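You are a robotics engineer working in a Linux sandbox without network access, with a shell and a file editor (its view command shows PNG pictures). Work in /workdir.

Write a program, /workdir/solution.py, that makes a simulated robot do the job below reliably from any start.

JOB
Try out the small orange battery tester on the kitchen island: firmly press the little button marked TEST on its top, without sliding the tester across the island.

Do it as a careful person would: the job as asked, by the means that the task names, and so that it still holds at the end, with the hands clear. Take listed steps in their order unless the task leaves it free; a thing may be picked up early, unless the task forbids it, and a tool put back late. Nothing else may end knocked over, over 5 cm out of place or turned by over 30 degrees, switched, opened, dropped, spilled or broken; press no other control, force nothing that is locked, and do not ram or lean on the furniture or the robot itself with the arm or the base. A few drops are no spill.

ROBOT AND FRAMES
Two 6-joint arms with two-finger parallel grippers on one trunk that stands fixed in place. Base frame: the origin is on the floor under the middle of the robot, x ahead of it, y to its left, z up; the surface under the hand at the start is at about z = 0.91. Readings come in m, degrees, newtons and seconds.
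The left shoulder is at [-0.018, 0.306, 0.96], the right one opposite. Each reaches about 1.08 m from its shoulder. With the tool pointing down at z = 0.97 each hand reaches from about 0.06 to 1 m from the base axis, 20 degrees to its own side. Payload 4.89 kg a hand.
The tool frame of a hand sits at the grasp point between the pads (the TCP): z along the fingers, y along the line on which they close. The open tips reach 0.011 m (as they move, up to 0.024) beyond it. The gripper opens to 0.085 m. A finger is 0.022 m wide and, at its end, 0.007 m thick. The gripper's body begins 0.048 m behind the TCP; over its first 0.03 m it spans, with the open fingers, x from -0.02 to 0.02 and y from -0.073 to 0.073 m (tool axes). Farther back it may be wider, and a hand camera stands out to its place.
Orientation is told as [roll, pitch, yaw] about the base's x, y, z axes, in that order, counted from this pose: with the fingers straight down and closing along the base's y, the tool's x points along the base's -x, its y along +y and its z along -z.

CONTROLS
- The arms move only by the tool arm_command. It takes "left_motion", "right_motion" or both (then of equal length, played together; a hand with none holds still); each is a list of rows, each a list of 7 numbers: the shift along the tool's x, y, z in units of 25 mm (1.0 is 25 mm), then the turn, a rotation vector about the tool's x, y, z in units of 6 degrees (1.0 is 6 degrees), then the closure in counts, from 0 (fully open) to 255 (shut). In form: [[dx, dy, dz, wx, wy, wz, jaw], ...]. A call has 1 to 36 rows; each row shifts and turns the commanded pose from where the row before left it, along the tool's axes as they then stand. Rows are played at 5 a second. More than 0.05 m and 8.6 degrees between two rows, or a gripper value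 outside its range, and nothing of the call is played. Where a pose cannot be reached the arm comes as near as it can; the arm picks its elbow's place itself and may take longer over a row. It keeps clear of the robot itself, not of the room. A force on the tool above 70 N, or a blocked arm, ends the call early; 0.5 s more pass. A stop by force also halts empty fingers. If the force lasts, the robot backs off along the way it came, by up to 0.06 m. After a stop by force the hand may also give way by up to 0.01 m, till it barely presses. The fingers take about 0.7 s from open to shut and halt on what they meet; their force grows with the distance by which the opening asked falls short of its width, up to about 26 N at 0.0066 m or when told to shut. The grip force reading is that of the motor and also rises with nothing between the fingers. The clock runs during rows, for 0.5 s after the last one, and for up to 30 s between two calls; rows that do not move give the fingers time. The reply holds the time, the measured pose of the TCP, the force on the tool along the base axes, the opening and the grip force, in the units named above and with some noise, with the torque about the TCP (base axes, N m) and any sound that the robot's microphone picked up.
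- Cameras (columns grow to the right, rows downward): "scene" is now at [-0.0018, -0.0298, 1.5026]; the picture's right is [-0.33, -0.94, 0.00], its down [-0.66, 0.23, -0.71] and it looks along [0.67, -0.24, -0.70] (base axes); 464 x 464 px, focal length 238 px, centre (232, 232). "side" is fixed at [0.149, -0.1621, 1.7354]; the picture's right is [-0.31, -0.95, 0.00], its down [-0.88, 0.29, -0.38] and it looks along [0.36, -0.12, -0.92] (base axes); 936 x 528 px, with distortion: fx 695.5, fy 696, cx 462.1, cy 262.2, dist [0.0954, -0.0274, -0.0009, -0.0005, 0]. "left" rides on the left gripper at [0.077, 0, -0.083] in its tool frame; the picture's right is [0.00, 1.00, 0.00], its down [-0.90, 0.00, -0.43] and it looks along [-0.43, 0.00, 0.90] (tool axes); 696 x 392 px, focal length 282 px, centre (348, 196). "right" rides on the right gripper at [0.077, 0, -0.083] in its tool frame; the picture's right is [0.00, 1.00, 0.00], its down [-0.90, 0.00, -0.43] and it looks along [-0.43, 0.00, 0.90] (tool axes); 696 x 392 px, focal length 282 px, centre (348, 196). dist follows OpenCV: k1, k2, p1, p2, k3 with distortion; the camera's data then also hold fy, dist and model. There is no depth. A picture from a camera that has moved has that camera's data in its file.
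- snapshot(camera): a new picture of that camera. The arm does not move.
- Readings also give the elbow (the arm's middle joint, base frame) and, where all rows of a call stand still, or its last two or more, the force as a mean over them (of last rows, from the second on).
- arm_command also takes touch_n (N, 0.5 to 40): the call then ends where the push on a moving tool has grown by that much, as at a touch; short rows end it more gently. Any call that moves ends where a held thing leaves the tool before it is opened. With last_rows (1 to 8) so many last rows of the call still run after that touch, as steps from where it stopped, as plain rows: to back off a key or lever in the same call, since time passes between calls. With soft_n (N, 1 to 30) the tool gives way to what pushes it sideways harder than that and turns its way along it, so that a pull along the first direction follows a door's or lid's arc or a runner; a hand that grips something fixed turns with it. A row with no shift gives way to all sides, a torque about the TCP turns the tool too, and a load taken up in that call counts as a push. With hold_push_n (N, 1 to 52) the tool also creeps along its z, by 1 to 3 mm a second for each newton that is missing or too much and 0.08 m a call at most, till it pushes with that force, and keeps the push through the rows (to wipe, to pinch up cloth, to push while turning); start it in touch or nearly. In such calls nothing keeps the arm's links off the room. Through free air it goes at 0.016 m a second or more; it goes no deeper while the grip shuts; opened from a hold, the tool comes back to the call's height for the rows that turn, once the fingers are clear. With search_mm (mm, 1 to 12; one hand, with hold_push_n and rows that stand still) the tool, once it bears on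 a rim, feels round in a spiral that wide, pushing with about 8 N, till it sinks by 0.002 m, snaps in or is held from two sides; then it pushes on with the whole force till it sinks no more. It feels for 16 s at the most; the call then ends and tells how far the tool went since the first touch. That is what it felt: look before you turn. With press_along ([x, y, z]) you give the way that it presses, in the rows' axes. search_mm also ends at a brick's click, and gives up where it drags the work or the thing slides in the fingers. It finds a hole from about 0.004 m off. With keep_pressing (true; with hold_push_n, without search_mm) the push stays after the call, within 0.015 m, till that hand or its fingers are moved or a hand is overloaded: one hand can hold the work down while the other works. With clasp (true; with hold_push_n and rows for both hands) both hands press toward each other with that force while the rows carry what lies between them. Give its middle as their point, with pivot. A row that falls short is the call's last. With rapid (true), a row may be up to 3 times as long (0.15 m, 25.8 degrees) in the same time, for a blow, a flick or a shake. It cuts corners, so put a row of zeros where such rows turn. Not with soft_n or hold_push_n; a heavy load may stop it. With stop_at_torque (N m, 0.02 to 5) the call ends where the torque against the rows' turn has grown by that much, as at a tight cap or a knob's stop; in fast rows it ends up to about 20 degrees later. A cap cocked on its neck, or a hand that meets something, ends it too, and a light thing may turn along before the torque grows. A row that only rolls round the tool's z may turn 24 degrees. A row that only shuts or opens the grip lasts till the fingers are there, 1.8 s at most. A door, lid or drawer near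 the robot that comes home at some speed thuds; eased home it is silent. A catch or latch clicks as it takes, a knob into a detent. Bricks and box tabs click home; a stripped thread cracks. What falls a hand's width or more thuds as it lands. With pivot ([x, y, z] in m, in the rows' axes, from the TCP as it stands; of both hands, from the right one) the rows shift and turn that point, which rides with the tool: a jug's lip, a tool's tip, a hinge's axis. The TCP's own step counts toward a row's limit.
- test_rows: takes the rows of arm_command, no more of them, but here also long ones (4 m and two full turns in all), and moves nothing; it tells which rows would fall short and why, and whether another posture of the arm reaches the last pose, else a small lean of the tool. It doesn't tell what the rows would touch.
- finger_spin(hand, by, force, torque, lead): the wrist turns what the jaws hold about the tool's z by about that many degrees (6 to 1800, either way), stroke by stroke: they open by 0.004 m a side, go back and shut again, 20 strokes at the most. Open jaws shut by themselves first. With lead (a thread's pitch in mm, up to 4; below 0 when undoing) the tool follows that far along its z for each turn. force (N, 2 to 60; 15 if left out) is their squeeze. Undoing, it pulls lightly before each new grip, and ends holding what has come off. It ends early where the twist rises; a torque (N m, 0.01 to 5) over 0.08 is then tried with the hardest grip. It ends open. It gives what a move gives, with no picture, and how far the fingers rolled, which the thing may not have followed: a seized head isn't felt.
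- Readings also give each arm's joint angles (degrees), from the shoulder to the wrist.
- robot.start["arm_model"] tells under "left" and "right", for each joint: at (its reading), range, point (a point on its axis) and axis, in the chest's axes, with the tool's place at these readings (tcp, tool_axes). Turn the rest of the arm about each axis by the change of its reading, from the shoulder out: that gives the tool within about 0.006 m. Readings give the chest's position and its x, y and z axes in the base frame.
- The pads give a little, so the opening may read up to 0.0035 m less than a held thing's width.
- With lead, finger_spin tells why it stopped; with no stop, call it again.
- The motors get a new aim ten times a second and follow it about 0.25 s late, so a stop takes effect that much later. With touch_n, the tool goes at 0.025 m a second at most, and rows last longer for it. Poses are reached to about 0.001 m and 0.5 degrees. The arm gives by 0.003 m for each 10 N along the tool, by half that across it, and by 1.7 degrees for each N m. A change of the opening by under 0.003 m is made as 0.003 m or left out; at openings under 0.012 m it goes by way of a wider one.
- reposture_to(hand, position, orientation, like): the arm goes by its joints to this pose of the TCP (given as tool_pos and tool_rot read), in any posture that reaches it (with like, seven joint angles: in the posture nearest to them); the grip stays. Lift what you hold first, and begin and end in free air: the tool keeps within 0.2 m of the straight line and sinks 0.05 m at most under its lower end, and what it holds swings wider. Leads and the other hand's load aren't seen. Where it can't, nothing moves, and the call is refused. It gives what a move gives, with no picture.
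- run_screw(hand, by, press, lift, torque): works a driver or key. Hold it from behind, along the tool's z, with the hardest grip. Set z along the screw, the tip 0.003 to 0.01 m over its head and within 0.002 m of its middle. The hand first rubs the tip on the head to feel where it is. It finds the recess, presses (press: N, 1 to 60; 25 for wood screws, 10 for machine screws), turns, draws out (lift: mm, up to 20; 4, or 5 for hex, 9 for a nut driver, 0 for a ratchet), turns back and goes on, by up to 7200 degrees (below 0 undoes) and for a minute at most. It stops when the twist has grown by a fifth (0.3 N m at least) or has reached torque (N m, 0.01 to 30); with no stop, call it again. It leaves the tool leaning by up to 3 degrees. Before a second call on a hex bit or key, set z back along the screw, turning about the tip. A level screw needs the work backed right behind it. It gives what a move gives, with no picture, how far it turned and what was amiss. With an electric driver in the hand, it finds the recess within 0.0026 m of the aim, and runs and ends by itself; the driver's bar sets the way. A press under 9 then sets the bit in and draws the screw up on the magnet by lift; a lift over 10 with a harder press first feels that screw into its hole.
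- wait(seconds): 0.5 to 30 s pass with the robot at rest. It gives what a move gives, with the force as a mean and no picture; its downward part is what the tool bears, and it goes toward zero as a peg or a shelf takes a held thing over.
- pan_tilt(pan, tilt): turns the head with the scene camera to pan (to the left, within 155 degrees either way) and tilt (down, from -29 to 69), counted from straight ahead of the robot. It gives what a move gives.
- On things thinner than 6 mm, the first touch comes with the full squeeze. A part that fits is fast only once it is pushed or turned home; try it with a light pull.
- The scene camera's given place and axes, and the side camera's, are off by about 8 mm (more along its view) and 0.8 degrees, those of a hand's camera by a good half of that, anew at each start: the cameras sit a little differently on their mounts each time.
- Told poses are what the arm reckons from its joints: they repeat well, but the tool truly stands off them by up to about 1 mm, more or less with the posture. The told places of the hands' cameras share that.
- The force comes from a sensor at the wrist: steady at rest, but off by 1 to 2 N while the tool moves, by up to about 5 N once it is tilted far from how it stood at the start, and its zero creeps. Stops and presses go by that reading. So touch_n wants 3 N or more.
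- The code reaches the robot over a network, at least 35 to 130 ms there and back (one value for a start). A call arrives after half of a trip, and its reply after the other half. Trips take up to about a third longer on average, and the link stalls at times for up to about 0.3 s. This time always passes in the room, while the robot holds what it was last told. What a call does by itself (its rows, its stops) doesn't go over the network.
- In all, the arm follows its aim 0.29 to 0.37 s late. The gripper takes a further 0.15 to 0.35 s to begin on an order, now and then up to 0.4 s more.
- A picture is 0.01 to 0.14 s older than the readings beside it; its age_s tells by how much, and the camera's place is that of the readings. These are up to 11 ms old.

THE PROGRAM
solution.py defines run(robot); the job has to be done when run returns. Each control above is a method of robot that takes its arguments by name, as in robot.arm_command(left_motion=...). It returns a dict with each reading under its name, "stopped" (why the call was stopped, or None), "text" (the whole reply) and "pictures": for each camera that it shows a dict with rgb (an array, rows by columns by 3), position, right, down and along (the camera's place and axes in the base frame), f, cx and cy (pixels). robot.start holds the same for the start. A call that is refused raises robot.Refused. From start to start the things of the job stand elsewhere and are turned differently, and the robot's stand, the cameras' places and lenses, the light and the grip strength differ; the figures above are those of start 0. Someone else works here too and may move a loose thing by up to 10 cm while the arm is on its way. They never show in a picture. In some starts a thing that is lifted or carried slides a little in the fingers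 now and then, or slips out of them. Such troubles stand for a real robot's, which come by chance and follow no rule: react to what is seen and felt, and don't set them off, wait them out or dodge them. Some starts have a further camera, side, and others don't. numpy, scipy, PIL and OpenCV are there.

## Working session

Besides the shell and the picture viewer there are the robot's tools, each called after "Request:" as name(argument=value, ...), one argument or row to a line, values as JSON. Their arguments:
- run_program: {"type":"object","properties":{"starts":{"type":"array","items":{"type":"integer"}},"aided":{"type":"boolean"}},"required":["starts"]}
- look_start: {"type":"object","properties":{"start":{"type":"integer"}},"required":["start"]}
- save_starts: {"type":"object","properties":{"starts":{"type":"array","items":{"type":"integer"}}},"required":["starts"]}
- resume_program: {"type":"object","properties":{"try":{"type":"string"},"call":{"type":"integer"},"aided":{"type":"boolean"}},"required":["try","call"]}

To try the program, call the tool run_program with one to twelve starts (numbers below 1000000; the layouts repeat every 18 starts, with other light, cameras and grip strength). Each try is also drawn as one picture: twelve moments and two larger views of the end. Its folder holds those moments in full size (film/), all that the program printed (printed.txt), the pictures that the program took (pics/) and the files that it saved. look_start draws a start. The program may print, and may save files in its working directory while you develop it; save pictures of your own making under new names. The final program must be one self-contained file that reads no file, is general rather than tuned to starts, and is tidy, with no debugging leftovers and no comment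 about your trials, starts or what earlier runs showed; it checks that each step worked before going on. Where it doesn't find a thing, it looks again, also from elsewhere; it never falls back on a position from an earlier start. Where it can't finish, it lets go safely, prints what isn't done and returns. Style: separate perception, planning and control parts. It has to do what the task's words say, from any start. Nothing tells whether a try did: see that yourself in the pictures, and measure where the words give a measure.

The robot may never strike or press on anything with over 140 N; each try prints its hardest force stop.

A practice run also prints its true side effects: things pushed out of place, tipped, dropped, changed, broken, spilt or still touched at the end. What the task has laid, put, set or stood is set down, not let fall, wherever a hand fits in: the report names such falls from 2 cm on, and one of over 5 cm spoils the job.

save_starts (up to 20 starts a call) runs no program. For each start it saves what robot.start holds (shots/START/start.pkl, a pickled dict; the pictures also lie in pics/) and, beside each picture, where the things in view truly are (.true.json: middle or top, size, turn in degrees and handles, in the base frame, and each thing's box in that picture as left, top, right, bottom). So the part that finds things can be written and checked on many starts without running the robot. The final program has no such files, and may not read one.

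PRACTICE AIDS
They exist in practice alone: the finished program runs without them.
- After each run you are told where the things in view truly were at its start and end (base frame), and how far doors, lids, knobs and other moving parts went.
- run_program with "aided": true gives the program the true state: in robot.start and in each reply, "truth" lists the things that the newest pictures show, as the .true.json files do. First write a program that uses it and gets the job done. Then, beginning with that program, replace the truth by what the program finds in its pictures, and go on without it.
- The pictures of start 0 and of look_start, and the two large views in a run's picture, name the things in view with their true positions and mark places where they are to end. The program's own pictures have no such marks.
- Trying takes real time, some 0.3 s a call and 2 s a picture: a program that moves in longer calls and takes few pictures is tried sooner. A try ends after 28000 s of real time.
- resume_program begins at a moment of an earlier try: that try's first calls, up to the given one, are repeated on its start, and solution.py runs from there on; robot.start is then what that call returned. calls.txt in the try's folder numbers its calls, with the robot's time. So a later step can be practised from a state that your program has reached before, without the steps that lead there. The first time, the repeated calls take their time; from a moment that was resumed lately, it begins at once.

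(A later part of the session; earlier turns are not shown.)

Request:
run_program(
  starts=[1008,2017,3026,4035,5044,6053,7062,8071,9080],
)

```text
start 1008: the program ran to its end; ended at 57 s after 30 calls; force stops 0; side effects: none; picture: runs/012_start1008/film.png
truly, at the start (base frame, m): battery tester test button middle [0.489, -0.23, 0.936], slid to -0.0 (shut 0.0, open 0.003); battery tester middle [0.482, -0.195, 0.928], turned 12.0 degrees; lid middle [0.63, -0.59, 1.096], turned 90.0 degrees; battery tester bay spring contact middle [0.454, -0.168, 0.941], slid to -0.0 (shut 0.0, open 0.006); drinking bottle middle [0.63, -0.59, 1.007], turned 90.0 degrees; island drawers top drawer middle [0.484, -0.401, 0.773], slid to 0.0 (shut 0.0, open 0.42)
truly, at the end (base frame, m): battery tester test button middle [0.489, -0.23, 0.936], slid to -0.0 (shut 0.0, open 0.003); battery tester middle [0.482, -0.195, 0.928], turned 12.0 degrees; folded fleece middle [0.65, 0.41, 1.013], turned 90.0 degrees; battery tester bay spring contact middle [0.454, -0.168, 0.941], slid to -0.0 (shut 0.0, open 0.006); wicker basket middle [0.65, 0.43, 0.99], turned 90.0 degrees
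truly, parts that move: battery tester test button slides from 0 (shut) to 3 (open) mm: -0 at the start, -0 to 3 on the way, -0 at the end; battery tester bay spring contact slides from 0 (shut) to 6 (open) mm: -0 at the start, -0 to -0 on the way, -0 at the end; island drawers top drawer slides from 0 (shut) to 420 (open) mm: 0 at the start, 0 to 0 on the way, 0 at the end
The TEST button clicked and was held down with 12 N.
The tester stayed in place.

start 2017: the program ran to its end; ended at 62 s after 30 calls; force stops 0; side effects: none; picture: runs/012_start2017/film.png
truly, at the start (base frame, m): battery tester test button middle [0.405, 0.239, 0.936], slid to -0.0 (shut 0.0, open 0.003); battery tester middle [0.436, 0.221, 0.928], turned -120.0 degrees; battery tester bay spring contact middle [0.475, 0.224, 0.941], slid to -0.0 (shut 0.0, open 0.006); ball cap middle [0.659, 0.444, 1.158], turned 110.0 degrees; folded fleece middle [0.65, 0.46, 1.013], turned 90.0 degrees; wicker basket middle [0.65, 0.48, 0.99], turned 90.0 degrees
truly, at the end (base frame, m): battery tester test button middle [0.405, 0.239, 0.936], slid to -0.0 (shut 0.0, open 0.003); battery tester middle [0.436, 0.221, 0.928], turned -120.0 degrees; battery tester bay spring contact middle [0.475, 0.224, 0.941], slid to -0.0 (shut 0.0, open 0.006); drinking bottle middle [0.63, -0.54, 1.007], turned 90.0 degrees; ball cap middle [0.659, 0.444, 1.158], turned 110.0 degrees; folded fleece middle [0.65, 0.46, 1.013], turned 90.0 degrees
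truly, parts that move: battery tester test button slides from 0 (shut) to 3 (open) mm: -0 at the start, -0 to 3 on the way, -0 at the end; battery tester bay spring contact slides from 0 (shut) to 6 (open) mm: -0 at the start, -0 to -0 on the way, -0 at the end; island baking cabinet drawer slides from 0 (shut) to 420 (open) mm: 0 at the start, 0 to 0 on the way, 0 at the end
The TEST button clicked and was held down with 13 N.
The tester stayed in place.

start 3026: the program ran to its end; ended at 58 s after 31 calls; force stops 0; side effects: none; picture: runs/012_start3026/film.png
truly, at the start (base frame, m): battery tester test button middle [0.574, -0.089, 0.936], slid to -0.0 (shut 0.0, open 0.003); battery tester middle [0.561, -0.055, 0.928], turned 21.0 degrees; lid middle [0.68, -0.54, 1.096], turned 90.0 degrees; battery tester bay spring contact middle [0.529, -0.033, 0.941], slid to -0.0 (shut 0.0, open 0.006); drinking bottle middle [0.68, -0.54, 1.007], turned 90.0 degrees; island drawers top drawer middle [0.534, -0.351, 0.773], slid to 0.0 (shut 0.0, open 0.42); ball cap middle [0.709, 0.444, 1.158], turned 110.0 degrees
truly, at the end (base frame, m): battery tester test button middle [0.574, -0.089, 0.936], slid to -0.0 (shut 0.0, open 0.003); battery tester middle [0.561, -0.055, 0.928], turned 22.0 degrees; ball cap middle [0.709, 0.444, 1.158], turned 110.0 degrees; battery tester bay spring contact middle [0.529, -0.033, 0.941], slid to -0.0 (shut 0.0, open 0.006); folded fleece middle [0.7, 0.46, 1.013], turned 90.0 degrees; wicker basket middle [0.7, 0.48, 0.99], turned 90.0 degrees
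truly, parts that move: battery tester test button slides from 0 (shut) to 3 (open) mm: -0 at the start, -0 to 3 on the way, -0 at the end; battery tester bay spring contact slides from 0 (shut) to 6 (open) mm: -0 at the start, -0 to -0 on the way, -0 at the end; island drawers top drawer slides from 0 (shut) to 420 (open) mm: 0 at the start, 0 to 0 on the way, 0 at the end
The TEST button clicked and was held down with 13 N.
The tester stayed in place.

start 4035: the program ran to its end; ended at 59 s after 31 calls; force stops 0; side effects: none; picture: runs/012_start4035/film.png
truly, at the start (base frame, m): battery tester test button middle [0.57, -0.091, 0.936], slid to -0.0 (shut 0.0, open 0.003); battery tester middle [0.547, -0.064, 0.928], turned 40.0 degrees; lid middle [0.68, -0.54, 1.096], turned 90.0 degrees; drinking bottle middle [0.68, -0.54, 1.007], turned 90.0 degrees; battery tester bay spring contact middle [0.51, -0.053, 0.941], slid to -0.0 (shut 0.0, open 0.006); island drawers top drawer middle [0.534, -0.351, 0.773], slid to 0.0 (shut 0.0, open 0.42)
truly, at the end (base frame, m): battery tester test button middle [0.57, -0.091, 0.936], slid to -0.0 (shut 0.0, open 0.003); battery tester middle [0.547, -0.064, 0.928], turned 40.0 degrees; ball cap middle [0.709, 0.444, 1.158], turned 110.0 degrees; battery tester bay spring contact middle [0.51, -0.053, 0.941], slid to -0.0 (shut 0.0, open 0.006); folded fleece middle [0.7, 0.46, 1.013], turned 90.0 degrees; wicker basket middle [0.7, 0.48, 0.99], turned 90.0 degrees
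truly, parts that move: battery tester test button slides from 0 (shut) to 3 (open) mm: -0 at the start, -0 to 3 on the way, -0 at the end; battery tester bay spring contact slides from 0 (shut) to 6 (open) mm: -0 at the start, -0 to -0 on the way, -0 at the end; island drawers top drawer slides from 0 (shut) to 420 (open) mm: 0 at the start, 0 to 0 on the way, 0 at the end
The TEST button clicked and was held down with 14 N.
The tester stayed in place.

start 5044: the program ran to its end; ended at 64 s after 30 calls; force stops 0; side effects: none; picture: runs/012_start5044/film.png
truly, at the start (base frame, m): battery tester test button middle [0.389, -0.323, 0.936], slid to -0.0 (shut 0.0, open 0.003); battery tester middle [0.425, -0.321, 0.928], turned -86.0 degrees; lid middle [0.68, -0.49, 1.096], turned 90.0 degrees; drinking bottle middle [0.68, -0.49, 1.007], turned 90.0 degrees; battery tester bay spring contact middle [0.455, -0.297, 0.941], slid to -0.0 (shut 0.0, open 0.006)
truly, at the end (base frame, m): battery tester test button middle [0.389, -0.323, 0.936], slid to -0.0 (shut 0.0, open 0.003); battery tester middle [0.425, -0.321, 0.928], turned -86.0 degrees; battery tester bay spring contact middle [0.455, -0.297, 0.941], slid to -0.0 (shut 0.0, open 0.006); folded fleece middle [0.7, 0.51, 1.013], turned 90.0 degrees; wicker basket middle [0.7, 0.53, 0.99], turned 90.0 degrees; lid middle [0.68, -0.49, 1.096], turned 90.0 degrees
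truly, parts that move: battery tester test button slides from 0 (shut) to 3 (open) mm: -0 at the start, -0 to 3 on the way, -0 at the end; battery tester bay spring contact slides from 0 (shut) to 6 (open) mm: -0 at the start, -0 to -0 on the way, -0 at the end; island drawers top drawer slides from 0 (shut) to 420 (open) mm: 0 at the start, 0 to 0 on the way, 0 at the end
The TEST button clicked and was held down with 14 N.
The tester stayed in place.

start 6053: the program ran to its end; ended at 58 s after 30 calls; force stops 0; side effects: none; picture: runs/012_start6053/film.png
truly, at the start (base frame, m): battery tester test button middle [0.406, -0.167, 0.936], slid to -0.0 (shut 0.0, open 0.003); battery tester middle [0.399, -0.202, 0.928], turned 169.0 degrees; lid middle [0.58, -0.59, 1.096], turned 90.0 degrees; drinking bottle middle [0.58, -0.59, 1.007], turned 90.0 degrees; battery tester bay spring contact middle [0.415, -0.237, 0.941], slid to -0.0 (shut 0.0, open 0.006); island drawers top drawer middle [0.434, -0.401, 0.773], slid to 0.0 (shut 0.0, open 0.42)
truly, at the end (base frame, m): battery tester test button middle [0.406, -0.167, 0.936], slid to -0.0 (shut 0.0, open 0.003); battery tester middle [0.399, -0.202, 0.928], turned 169.0 degrees; ball cap middle [0.609, 0.394, 1.158], turned 110.0 degrees; folded fleece middle [0.6, 0.41, 1.013], turned 90.0 degrees; wicker basket middle [0.6, 0.43, 0.99], turned 90.0 degrees; battery tester bay spring contact middle [0.415, -0.237, 0.941], slid to -0.0 (shut 0.0, open 0.006)
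truly, parts that move: battery tester test button slides from 0 (shut) to 3 (open) mm: -0 at the start, -0 to 3 on the way, -0 at the end; battery tester bay spring contact slides from 0 (shut) to 6 (open) mm: -0 at the start, -0 to -0 on the way, -0 at the end; island drawers top drawer slides from 0 (shut) to 420 (open) mm: 0 at the start, 0 to 0 on the way, 0 at the end
The TEST button clicked and was held down with 13 N.
The tester stayed in place.

start 7062: the program ran to its end; ended at 62 s after 30 calls; force stops 0; side effects: none; picture: runs/012_start7062/film.png
truly, at the start (base frame, m): battery tester test button middle [0.531, -0.134, 0.936], slid to -0.0 (shut 0.0, open 0.003); battery tester middle [0.566, -0.142, 0.928], turned -103.0 degrees; lid middle [0.68, -0.59, 1.096], turned 90.0 degrees; drinking bottle middle [0.68, -0.59, 1.007], turned 90.0 degrees; battery tester bay spring contact middle [0.602, -0.128, 0.941], slid to -0.0 (shut 0.0, open 0.006); island drawers top drawer middle [0.534, -0.401, 0.773], slid to 0.0 (shut 0.0, open 0.42); ball cap middle [0.709, 0.394, 1.158], turned 110.0 degrees; folded fleece middle [0.7, 0.41, 1.013], turned 90.0 degrees
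truly, at the end (base frame, m): battery tester test button middle [0.531, -0.134, 0.936], slid to -0.0 (shut 0.0, open 0.003); battery tester middle [0.566, -0.142, 0.928], turned -103.0 degrees; ball cap middle [0.709, 0.394, 1.158], turned 110.0 degrees; battery tester bay spring contact middle [0.602, -0.128, 0.941], slid to -0.0 (shut 0.0, open 0.006); folded fleece middle [0.7, 0.41, 1.013], turned 90.0 degrees; wicker basket middle [0.7, 0.43, 0.99], turned 90.0 degrees
truly, parts that move: battery tester test button slides from 0 (shut) to 3 (open) mm: -0 at the start, -0 to 3 on the way, -0 at the end; battery tester bay spring contact slides from 0 (shut) to 6 (open) mm: -0 at the start, -0 to -0 on the way, -0 at the end; island drawers top drawer slides from 0 (shut) to 420 (open) mm: 0 at the start, 0 to 0 on the way, 0 at the end
The TEST button clicked and was held down with 13 N.
The tester stayed in place.

start 8071: the program ran to its end; ended at 63 s after 31 calls; force stops 0; side effects: none; picture: runs/012_start8071/film.png
truly, at the start (base frame, m): battery tester test button middle [0.429, -0.051, 0.936], slid to -0.0 (shut 0.0, open 0.003); battery tester middle [0.458, -0.072, 0.928], turned -126.0 degrees; lid middle [0.58, -0.49, 1.096], turned 90.0 degrees; battery tester bay spring contact middle [0.497, -0.073, 0.941], slid to -0.0 (shut 0.0, open 0.006); drinking bottle middle [0.58, -0.49, 1.007], turned 90.0 degrees; ball cap middle [0.609, 0.494, 1.158], turned 110.0 degrees; island drawers top drawer middle [0.434, -0.301, 0.773], slid to 0.0 (shut 0.0, open 0.42); folded fleece middle [0.6, 0.51, 1.013], turned 90.0 degrees; storage tote middle [0.97, 0.03, 1.095], turned 90.0 degrees; wicker basket middle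 [0.6, 0.53, 0.99], turned 90.0 degrees
truly, at the end (base frame, m): battery tester test button middle [0.429, -0.051, 0.936], slid to -0.0 (shut 0.0, open 0.003); battery tester middle [0.458, -0.072, 0.928], turned -126.0 degrees; ball cap middle [0.609, 0.494, 1.158], turned 110.0 degrees; folded fleece middle [0.6, 0.51, 1.013], turned 90.0 degrees; battery tester bay spring contact middle [0.497, -0.073, 0.941], slid to -0.0 (shut 0.0, open 0.006); wicker basket middle [0.6, 0.53, 0.99], turned 90.0 degrees
truly, parts that move: battery tester test button slides from 0 (shut) to 3 (open) mm: -0 at the start, -0 to 3 on the way, -0 at the end; battery tester bay spring contact slides from 0 (shut) to 6 (open) mm: -0 at the start, -0 to -0 on the way, -0 at the end; island drawers top drawer slides from 0 (shut) to 420 (open) mm: 0 at the start, 0 to 0 on the way, 0 at the end
The TEST button clicked and was held down with 16 N.
The tester stayed in place.

start 9080: the program ran to its end; ended at 60 s after 30 calls; force stops 0; side effects: none; picture: runs/012_start9080/film.png
truly, at the start (base frame, m): battery tester test button middle [0.364, 0.2, 0.936], slid to -0.0 (shut 0.0, open 0.003); battery tester middle [0.343, 0.171, 0.928], turned 144.0 degrees; ball cap middle [0.609, 0.394, 1.158], turned 110.0 degrees; battery tester bay spring contact middle [0.342, 0.132, 0.941], slid to -0.0 (shut 0.0, open 0.006); folded fleece middle [0.6, 0.41, 1.013], turned 90.0 degrees; wicker basket middle [0.6, 0.43, 0.99], turned 90.0 degrees; island baking cabinet drawer middle [0.434, 0.28, 0.773], slid to 0.0 (shut 0.0, open 0.42)
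truly, at the end (base frame, m): battery tester test button middle [0.364, 0.2, 0.936], slid to -0.0 (shut 0.0, open 0.003); battery tester middle [0.343, 0.171, 0.928], turned 144.0 degrees; lid middle [0.58, -0.59, 1.096], turned 90.0 degrees; battery tester bay spring contact middle [0.342, 0.132, 0.941], slid to -0.0 (shut 0.0, open 0.006); drinking bottle middle [0.58, -0.59, 1.007], turned 90.0 degrees; ball cap middle [0.609, 0.394, 1.158], turned 110.0 degrees
truly, parts that move: battery tester test button slides from 0 (shut) to 3 (open) mm: -0 at the start, -0 to 3 on the way, -0 at the end; battery tester bay spring contact slides from 0 (shut) to 6 (open) mm: -0 at the start, -0 to -0 on the way, -0 at the end; island baking cabinet drawer slides from 0 (shut) to 420 (open) mm: 0 at the start, 0 to 0 on the way, 0 at the end
The TEST button clicked and was held down with 15 N.
The tester stayed in place.
```

Request:
run_program(
  starts=[10089,11098,12107,13116,14125,15134,16143,17152,18161],
)

```text
start 10089: the program ran to its end; ended at 61 s after 31 calls; force stops 0; side effects: none; picture: runs/013_start10089/film.png
truly, at the start (base frame, m): battery tester test button middle [0.415, -0.147, 0.936], slid to -0.0 (shut 0.0, open 0.003); battery tester middle [0.412, -0.183, 0.928], turned 175.0 degrees; lid middle [0.68, -0.49, 1.096], turned 90.0 degrees; battery tester bay spring contact middle [0.431, -0.217, 0.941], slid to -0.0 (shut 0.0, open 0.006); drinking bottle middle [0.68, -0.49, 1.007], turned 90.0 degrees; island drawers top drawer middle [0.534, -0.301, 0.773], slid to 0.0 (shut 0.0, open 0.42)
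truly, at the end (base frame, m): battery tester test button middle [0.415, -0.147, 0.936], slid to -0.0 (shut 0.0, open 0.003); battery tester middle [0.412, -0.183, 0.928], turned 175.0 degrees; ball cap middle [0.709, 0.494, 1.158], turned 110.0 degrees; battery tester bay spring contact middle [0.431, -0.217, 0.941], slid to -0.0 (shut 0.0, open 0.006); folded fleece middle [0.7, 0.51, 1.013], turned 90.0 degrees; wicker basket middle [0.7, 0.53, 0.99], turned 90.0 degrees
truly, parts that move: battery tester test button slides from 0 (shut) to 3 (open) mm: -0 at the start, -0 to 3 on the way, -0 at the end; battery tester bay spring contact slides from 0 (shut) to 6 (open) mm: -0 at the start, -0 to -0 on the way, -0 at the end; island drawers top drawer slides from 0 (shut) to 420 (open) mm: 0 at the start, 0 to 0 on the way, 0 at the end
The TEST button clicked and was held down with 15 N.
The tester stayed in place.

start 11098: the program ran to its end; ended at 60 s after 31 calls; force stops 0; side effects: none; picture: runs/013_start11098/film.png
truly, at the start (base frame, m): battery tester test button middle [0.347, -0.047, 0.936], slid to -0.0 (shut 0.0, open 0.003); battery tester middle [0.351, -0.011, 0.928], turned -7.0 degrees; ball cap middle [0.609, 0.394, 1.158], turned 110.0 degrees; folded fleece middle [0.6, 0.41, 1.013], turned 90.0 degrees; wicker basket middle [0.6, 0.43, 0.99], turned 90.0 degrees; battery tester bay spring contact middle [0.333, 0.023, 0.941], slid to -0.0 (shut 0.0, open 0.006); drinking bottle middle [0.58, -0.59, 1.007], turned 90.0 degrees; island drawers top drawer middle [0.434, -0.401, 0.773], slid to 0.0 (shut 0.0, open 0.42); island baking cabinet drawer middle [0.434, 0.28, 0.773], slid to 0.0 (shut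 0.0, open 0.42)
truly, at the end (base frame, m): battery tester test button middle [0.347, -0.047, 0.936], slid to -0.0 (shut 0.0, open 0.003); battery tester middle [0.351, -0.011, 0.928], turned -7.0 degrees; ball cap middle [0.609, 0.394, 1.158], turned 110.0 degrees; folded fleece middle [0.6, 0.41, 1.013], turned 90.0 degrees; battery tester bay spring contact middle [0.333, 0.023, 0.941], slid to -0.0 (shut 0.0, open 0.006); wicker basket middle [0.6, 0.43, 0.99], turned 90.0 degrees
truly, parts that move: battery tester test button slides from 0 (shut) to 3 (open) mm: -0 at the start, -0 to 3 on the way, -0 at the end; battery tester bay spring contact slides from 0 (shut) to 6 (open) mm: -0 at the start, -0 to -0 on the way, -0 at the end; island drawers top drawer slides from 0 (shut) to 420 (open) mm: 0 at the start, 0 to 0 on the way, 0 at the end; island baking cabinet drawer slides from 0 (shut) to 420 (open) mm: 0 at the start, 0 to 0 on the way, 0 at the end
The TEST button clicked and was held down with 14 N.
The tester stayed in place.

start 12107: the program ran to its end; ended at 55 s after 30 calls; force stops 0; side effects: none; picture: runs/013_start12107/film.png
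truly, at the start (base frame, m): battery tester test button middle [0.461, -0.072, 0.936], slid to -0.0 (shut 0.0, open 0.003); battery tester middle [0.452, -0.107, 0.928], turned 165.0 degrees; lid middle [0.58, -0.54, 1.096], turned 90.0 degrees; battery tester bay spring contact middle [0.465, -0.144, 0.941], slid to -0.0 (shut 0.0, open 0.006); drinking bottle middle [0.58, -0.54, 1.007], turned 90.0 degrees; ball cap middle [0.609, 0.444, 1.158], turned 110.0 degrees; folded fleece middle [0.6, 0.46, 1.013], turned 90.0 degrees; island drawers top drawer middle [0.434, -0.351, 0.773], slid to 0.0 (shut 0.0, open 0.42); wicker basket middle [0.6, 0.48, 0.99], turned 90.0 degrees
truly, at the end (base frame, m): battery tester test button middle [0.461, -0.072, 0.936], slid to -0.0 (shut 0.0, open 0.003); battery tester middle [0.452, -0.107, 0.928], turned 165.0 degrees; ball cap middle [0.609, 0.444, 1.158], turned 110.0 degrees; folded fleece middle [0.6, 0.46, 1.013], turned 90.0 degrees; battery tester bay spring contact middle [0.465, -0.144, 0.941], slid to -0.0 (shut 0.0, open 0.006); wicker basket middle [0.6, 0.48, 0.99], turned 90.0 degrees
truly, parts that move: battery tester test button slides from 0 (shut) to 3 (open) mm: -0 at the start, -0 to 3 on the way, -0 at the end; battery tester bay spring contact slides from 0 (shut) to 6 (open) mm: -0 at the start, -0 to -0 on the way, -0 at the end; island drawers top drawer slides from 0 (shut) to 420 (open) mm: 0 at the start, 0 to 0 on the way, 0 at the end; island baking cabinet drawer slides from 0 (shut) to 420 (open) mm: 0 at the start, 0 to 0 on the way, 0 at the end
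The TEST button clicked and was held down with 13 N.
The tester stayed in place.

start 13116: the program ran to its end; ended at 62 s after 31 calls; force stops 0; side effects: none; picture: runs/013_start13116/film.png
truly, at the start (base frame, m): battery tester test button middle [0.603, -0.157, 0.936], slid to -0.0 (shut 0.0, open 0.003); battery tester middle [0.567, -0.157, 0.928], turned 90.0 degrees; lid middle [0.68, -0.49, 1.096], turned 90.0 degrees; drinking bottle middle [0.68, -0.49, 1.007], turned 90.0 degrees; battery tester bay spring contact middle [0.535, -0.179, 0.941], slid to -0.0 (shut 0.0, open 0.006); island drawers top drawer middle [0.534, -0.301, 0.773], slid to 0.0 (shut 0.0, open 0.42)
truly, at the end (base frame, m): battery tester test button middle [0.603, -0.157, 0.936], slid to -0.0 (shut 0.0, open 0.003); battery tester middle [0.567, -0.157, 0.928], turned 91.0 degrees; ball cap middle [0.709, 0.494, 1.158], turned 110.0 degrees; battery tester bay spring contact middle [0.535, -0.179, 0.941], slid to -0.0 (shut 0.0, open 0.006); folded fleece middle [0.7, 0.51, 1.013], turned 90.0 degrees; wicker basket middle [0.7, 0.53, 0.99], turned 90.0 degrees; lid middle [0.68, -0.49, 1.096], turned 90.0 degrees
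truly, parts that move: battery tester test button slides from 0 (shut) to 3 (open) mm: -0 at the start, -0 to 3 on the way, -0 at the end; battery tester bay spring contact slides from 0 (shut) to 6 (open) mm: -0 at the start, -0 to -0 on the way, -0 at the end; island drawers top drawer slides from 0 (shut) to 420 (open) mm: 0 at the start, 0 to 0 on the way, 0 at the end
The TEST button clicked and was held down with 14 N.
The tester stayed in place.

start 14125: the program ran to its end; ended at 57 s after 31 calls; force stops 0; side effects: none; picture: runs/013_start14125/film.png
truly, at the start (base frame, m): battery tester test button middle [0.687, -0.014, 0.936], slid to -0.0 (shut 0.0, open 0.003); battery tester middle [0.687, -0.05, 0.928], turned 180.0 degrees; ball cap middle [0.659, 0.444, 1.158], turned 110.0 degrees; battery tester bay spring contact middle [0.709, -0.082, 0.941], slid to -0.0 (shut 0.0, open 0.006); folded fleece middle [0.65, 0.46, 1.013], turned 90.0 degrees; lid middle [0.63, -0.54, 1.096], turned 90.0 degrees
truly, at the end (base frame, m): battery tester test button middle [0.687, -0.014, 0.936], slid to -0.0 (shut 0.0, open 0.003); battery tester middle [0.687, -0.05, 0.928], turned 180.0 degrees; ball cap middle [0.659, 0.444, 1.158], turned 110.0 degrees; folded fleece middle [0.65, 0.46, 1.013], turned 90.0 degrees; battery tester bay spring contact middle [0.709, -0.082, 0.941], slid to -0.0 (shut 0.0, open 0.006); wicker basket middle [0.65, 0.48, 0.99], turned 90.0 degrees
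truly, parts that move: battery tester test button slides from 0 (shut) to 3 (open) mm: -0 at the start, -0 to 3 on the way, -0 at the end; battery tester bay spring contact slides from 0 (shut) to 6 (open) mm: -0 at the start, -0 to -0 on the way, -0 at the end; island drawers top drawer slides from 0 (shut) to 420 (open) mm: 0 at the start, 0 to 0 on the way, 0 at the end; island baking cabinet drawer slides from 0 (shut) to 420 (open) mm: 0 at the start, 0 to 0 on the way, 0 at the end
The TEST button clicked and was held down with 14 N.
The tester stayed in place.

start 15134: the program ran to its end; ended at 56 s after 30 calls; force stops 0; side effects: none; picture: runs/013_start15134/film.png
truly, at the start (base frame, m): battery tester test button middle [0.39, 0.049, 0.936], slid to -0.0 (shut 0.0, open 0.003); battery tester middle [0.374, 0.017, 0.928], turned 153.0 degrees; ball cap middle [0.659, 0.444, 1.158], turned 110.0 degrees; folded fleece middle [0.65, 0.46, 1.013], turned 90.0 degrees; battery tester bay spring contact middle [0.379, -0.021, 0.941], slid to -0.0 (shut 0.0, open 0.006); wicker basket middle [0.65, 0.48, 0.99], turned 90.0 degrees; lid middle [0.63, -0.54, 1.096], turned 90.0 degrees; drinking bottle middle [0.63, -0.54, 1.007], turned 90.0 degrees; island baking cabinet drawer middle [0.484, 0.33, 0.773], slid to 0.0 (shut 0.0, open 0.42)
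truly, at the end (base frame, m): battery tester test button middle [0.39, 0.049, 0.936], slid to -0.0 (shut 0.0, open 0.003); battery tester middle [0.374, 0.017, 0.928], turned 153.0 degrees; lid middle [0.63, -0.54, 1.096], turned 90.0 degrees; battery tester bay spring contact middle [0.379, -0.021, 0.941], slid to -0.0 (shut 0.0, open 0.006); drinking bottle middle [0.63, -0.54, 1.007], turned 90.0 degrees
truly, parts that move: battery tester test button slides from 0 (shut) to 3 (open) mm: -0 at the start, -0 to 3 on the way, -0 at the end; battery tester bay spring contact slides from 0 (shut) to 6 (open) mm: -0 at the start, -0 to -0 on the way, -0 at the end; island baking cabinet drawer slides from 0 (shut) to 420 (open) mm: 0 at the start, 0 to 0 on the way, 0 at the end
The TEST button clicked and was held down with 12 N.
The tester stayed in place.

start 16143: the program ran to its end; ended at 57 s after 30 calls; force stops 0; side effects: none; picture: runs/013_start16143/film.png
truly, at the start (base frame, m): battery tester test button middle [0.469, 0.101, 0.936], slid to -0.0 (shut 0.0, open 0.003); battery tester middle [0.446, 0.129, 0.928], turned 40.0 degrees; ball cap middle [0.609, 0.444, 1.158], turned 110.0 degrees; folded fleece middle [0.6, 0.46, 1.013], turned 90.0 degrees; wicker basket middle [0.6, 0.48, 0.99], turned 90.0 degrees; battery tester bay spring contact middle [0.409, 0.14, 0.941], slid to -0.0 (shut 0.0, open 0.006)
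truly, at the end (base frame, m): battery tester test button middle [0.469, 0.101, 0.936], slid to -0.0 (shut 0.0, open 0.003); battery tester middle [0.446, 0.129, 0.928], turned 40.0 degrees; lid middle [0.58, -0.54, 1.096], turned 90.0 degrees; battery tester bay spring contact middle [0.409, 0.14, 0.941], slid to -0.0 (shut 0.0, open 0.006); drinking bottle middle [0.58, -0.54, 1.007], turned 90.0 degrees; ball cap middle [0.609, 0.444, 1.158], turned 110.0 degrees
truly, parts that move: battery tester test button slides from 0 (shut) to 3 (open) mm: -0 at the start, -0 to 3 on the way, -0 at the end; battery tester bay spring contact slides from 0 (shut) to 6 (open) mm: -0 at the start, -0 to -0 on the way, -0 at the end; island baking cabinet drawer slides from 0 (shut) to 420 (open) mm: 0 at the start, 0 to 0 on the way, 0 at the end
The TEST button clicked and was held down with 14 N.
The tester stayed in place.

start 17152: the program ran to its end; ended at 59 s after 30 calls; force stops 0; side effects: none; picture: runs/013_start17152/film.png
truly, at the start (base frame, m): battery tester test button middle [0.496, 0.097, 0.936], slid to -0.0 (shut 0.0, open 0.003); battery tester middle [0.46, 0.098, 0.928], turned 89.0 degrees; ball cap middle [0.659, 0.444, 1.158], turned 110.0 degrees; folded fleece middle [0.65, 0.46, 1.013], turned 90.0 degrees; battery tester bay spring contact middle [0.428, 0.077, 0.941], slid to -0.0 (shut 0.0, open 0.006); wicker basket middle [0.65, 0.48, 0.99], turned 90.0 degrees; island baking cabinet drawer middle [0.484, 0.33, 0.773], slid to 0.0 (shut 0.0, open 0.42)
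truly, at the end (base frame, m): battery tester test button middle [0.496, 0.097, 0.936], slid to -0.0 (shut 0.0, open 0.003); battery tester middle [0.46, 0.098, 0.928], turned 89.0 degrees; battery tester bay spring contact middle [0.428, 0.077, 0.941], slid to -0.0 (shut 0.0, open 0.006); drinking bottle middle [0.63, -0.54, 1.007], turned 90.0 degrees
truly, parts that move: battery tester test button slides from 0 (shut) to 3 (open) mm: -0 at the start, -0 to 3 on the way, -0 at the end; battery tester bay spring contact slides from 0 (shut) to 6 (open) mm: -0 at the start, -0 to -0 on the way, -0 at the end; island baking cabinet drawer slides from 0 (shut) to 420 (open) mm: 0 at the start, 0 to 0 on the way, 0 at the end
The TEST button clicked and was held down with 12 N.
The tester stayed in place.

start 18161: the program ran to its end; ended at 59 s after 30 calls; force stops 0; side effects: none; picture: runs/013_start18161/film.png
truly, at the start (base frame, m): battery tester test button middle [0.389, -0.233, 0.936], slid to -0.0 (shut 0.0, open 0.003); battery tester middle [0.418, -0.255, 0.928], turned -126.0 degrees; lid middle [0.63, -0.54, 1.096], turned 90.0 degrees; drinking bottle middle [0.63, -0.54, 1.007], turned 90.0 degrees; battery tester bay spring contact middle [0.457, -0.256, 0.941], slid to -0.0 (shut 0.0, open 0.006)
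truly, at the end (base frame, m): battery tester test button middle [0.389, -0.233, 0.936], slid to -0.0 (shut 0.0, open 0.003); battery tester middle [0.418, -0.255, 0.928], turned -126.0 degrees; ball cap middle [0.659, 0.444, 1.158], turned 110.0 degrees; folded fleece middle [0.65, 0.46, 1.013], turned 90.0 degrees; battery tester bay spring contact middle [0.457, -0.256, 0.941], slid to -0.0 (shut 0.0, open 0.006); wicker basket middle [0.65, 0.48, 0.99], turned 90.0 degrees; lid middle [0.63, -0.54, 1.096], turned 90.0 degrees
truly, parts that move: battery tester test button slides from 0 (shut) to 3 (open) mm: -0 at the start, -0 to 3 on the way, -0 at the end; battery tester bay spring contact slides from 0 (shut) to 6 (open) mm: -0 at the start, -0 to -0 on the way, -0 at the end; island drawers top drawer slides from 0 (shut) to 420 (open) mm: 0 at the start, 0 to 0 on the way, 0 at the end
The TEST button clicked and was held down with 14 N.
The tester stayed in place.
```

View /workdir/runs/012_start9080/film.png

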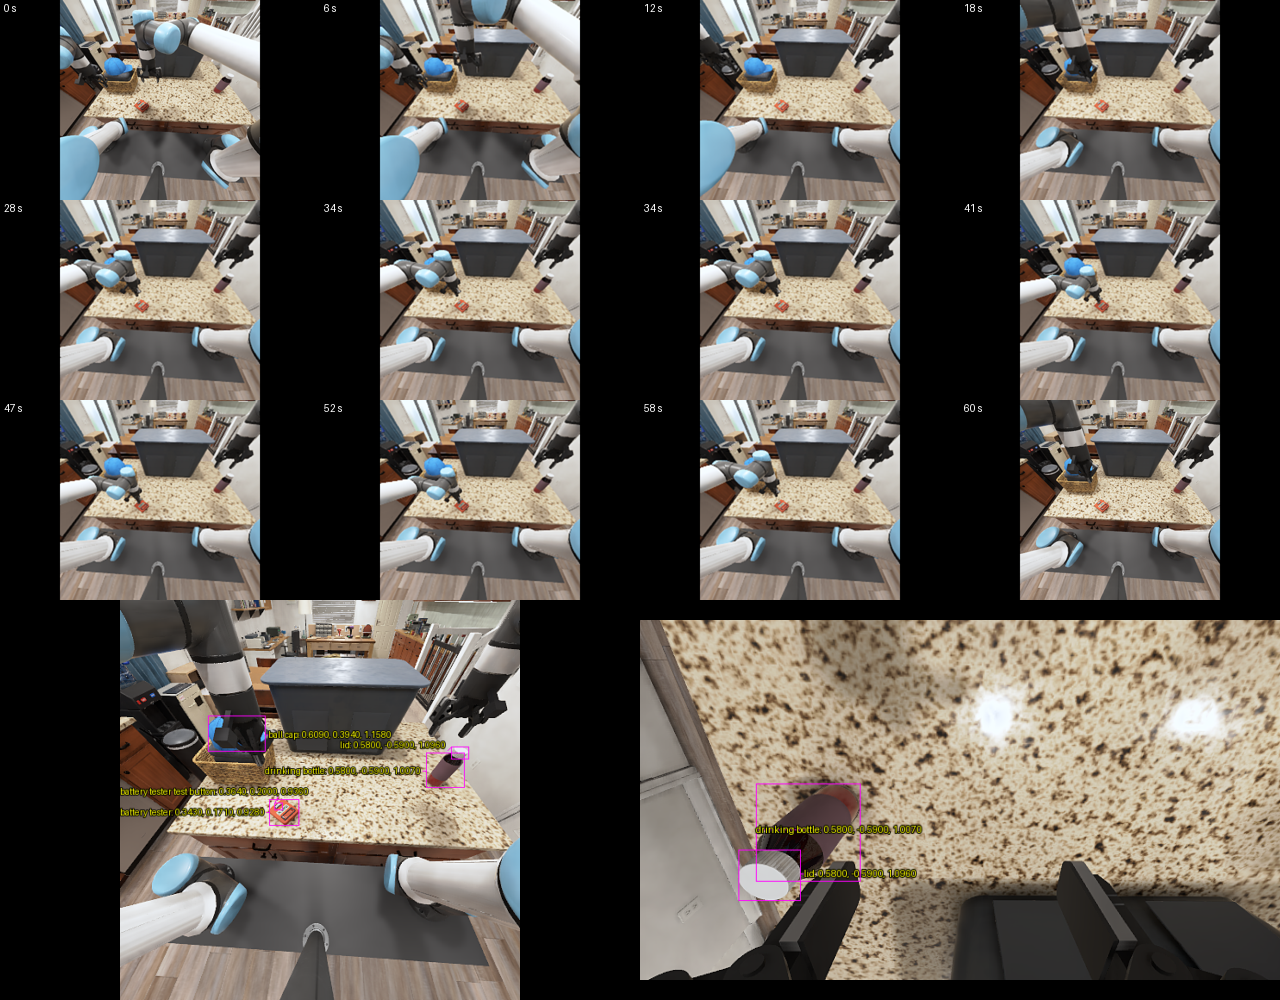

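```bash
cd /workdir && for r in runs/012_* runs/013_*; do echo -n "$(basename $r) side=$(ls $r/pics | grep -c '000_side.png') "; python3 dev/hov.py $(basename $r) | awk '{printf "%s/%s ", $2, $3} END{print ""}'; done
```

```text
012_start1008 side=1 0.86/1.0 0.9/0.9 0.91/0.95 0.9/0.91 0.9/0.71 0.9/0.71 
012_start2017 side=1 0.83/1.0 0.89/0.9 0.92/0.67 0.89/0.9 0.86/0.7 0.86/0.7 
012_start3026 side=1 0.85/1.0 0.9/0.91 0.92/0.95 0.91/0.91 0.88/0.65 0.88/0.65 
012_start4035 side=1 0.87/1.0 0.84/0.92 0.88/0.95 0.84/0.93 0.81/0.66 0.8/0.67 
012_start5044 side=1 0.83/1.0 0.9/0.9 0.93/0.68 0.9/0.91 0.89/0.66 0.89/0.66 
012_start6053 side=1 0.85/1.0 0.9/0.89 0.92/0.95 0.9/0.89 0.87/0.71 0.88/0.72 
012_start7062 side=1 0.85/1.0 0.85/0.89 0.89/0.68 0.84/0.89 0.82/0.61 0.82/0.61 
012_start8071 side=1 0.85/1.0 0.88/0.93 0.91/0.69 0.87/0.93 0.85/0.69 0.85/0.69 
012_start9080 side=1 0.87/1.0 0.9/0.92 0.9/0.95 0.9/0.93 0.9/0.68 0.89/0.66 
013_start10089 side=1 0.83/1.0 0.9/0.91 0.9/0.95 0.9/0.91 0.9/0.67 0.9/0.67 
013_start11098 side=1 0.84/1.0 0.87/0.92 0.91/0.69 0.87/0.92 0.84/0.74 0.84/0.74 
013_start12107 side=1 0.84/1.0 0.9/0.9 0.91/0.95 0.9/0.9 0.9/0.73 0.9/0.71 
013_start13116 side=1 0.88/1.0 0.91/0.91 0.91/0.95 0.91/0.91 0.89/0.67 0.89/0.67 
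013_start14125 side=1 0.83/1.0 0.89/0.91 0.9/0.96 0.89/0.93 0.86/0.82 0.86/0.82 
013_start15134 side=1 0.85/1.0 0.9/0.92 0.89/0.95 0.89/0.93 0.87/0.65 0.87/0.65 
013_start16143 side=1 0.82/1.0 0.9/0.9 0.9/0.95 0.9/0.91 0.87/0.65 0.87/0.66 
013_start17152 side=1 0.87/1.0 0.9/0.9 0.91/0.95 0.9/0.91 0.87/0.65 0.87/0.65 
013_start18161 side=1 0.84/1.0 0.9/0.91 0.93/0.7 0.9/0.9 0.9/0.7 0.9/0.7 
```

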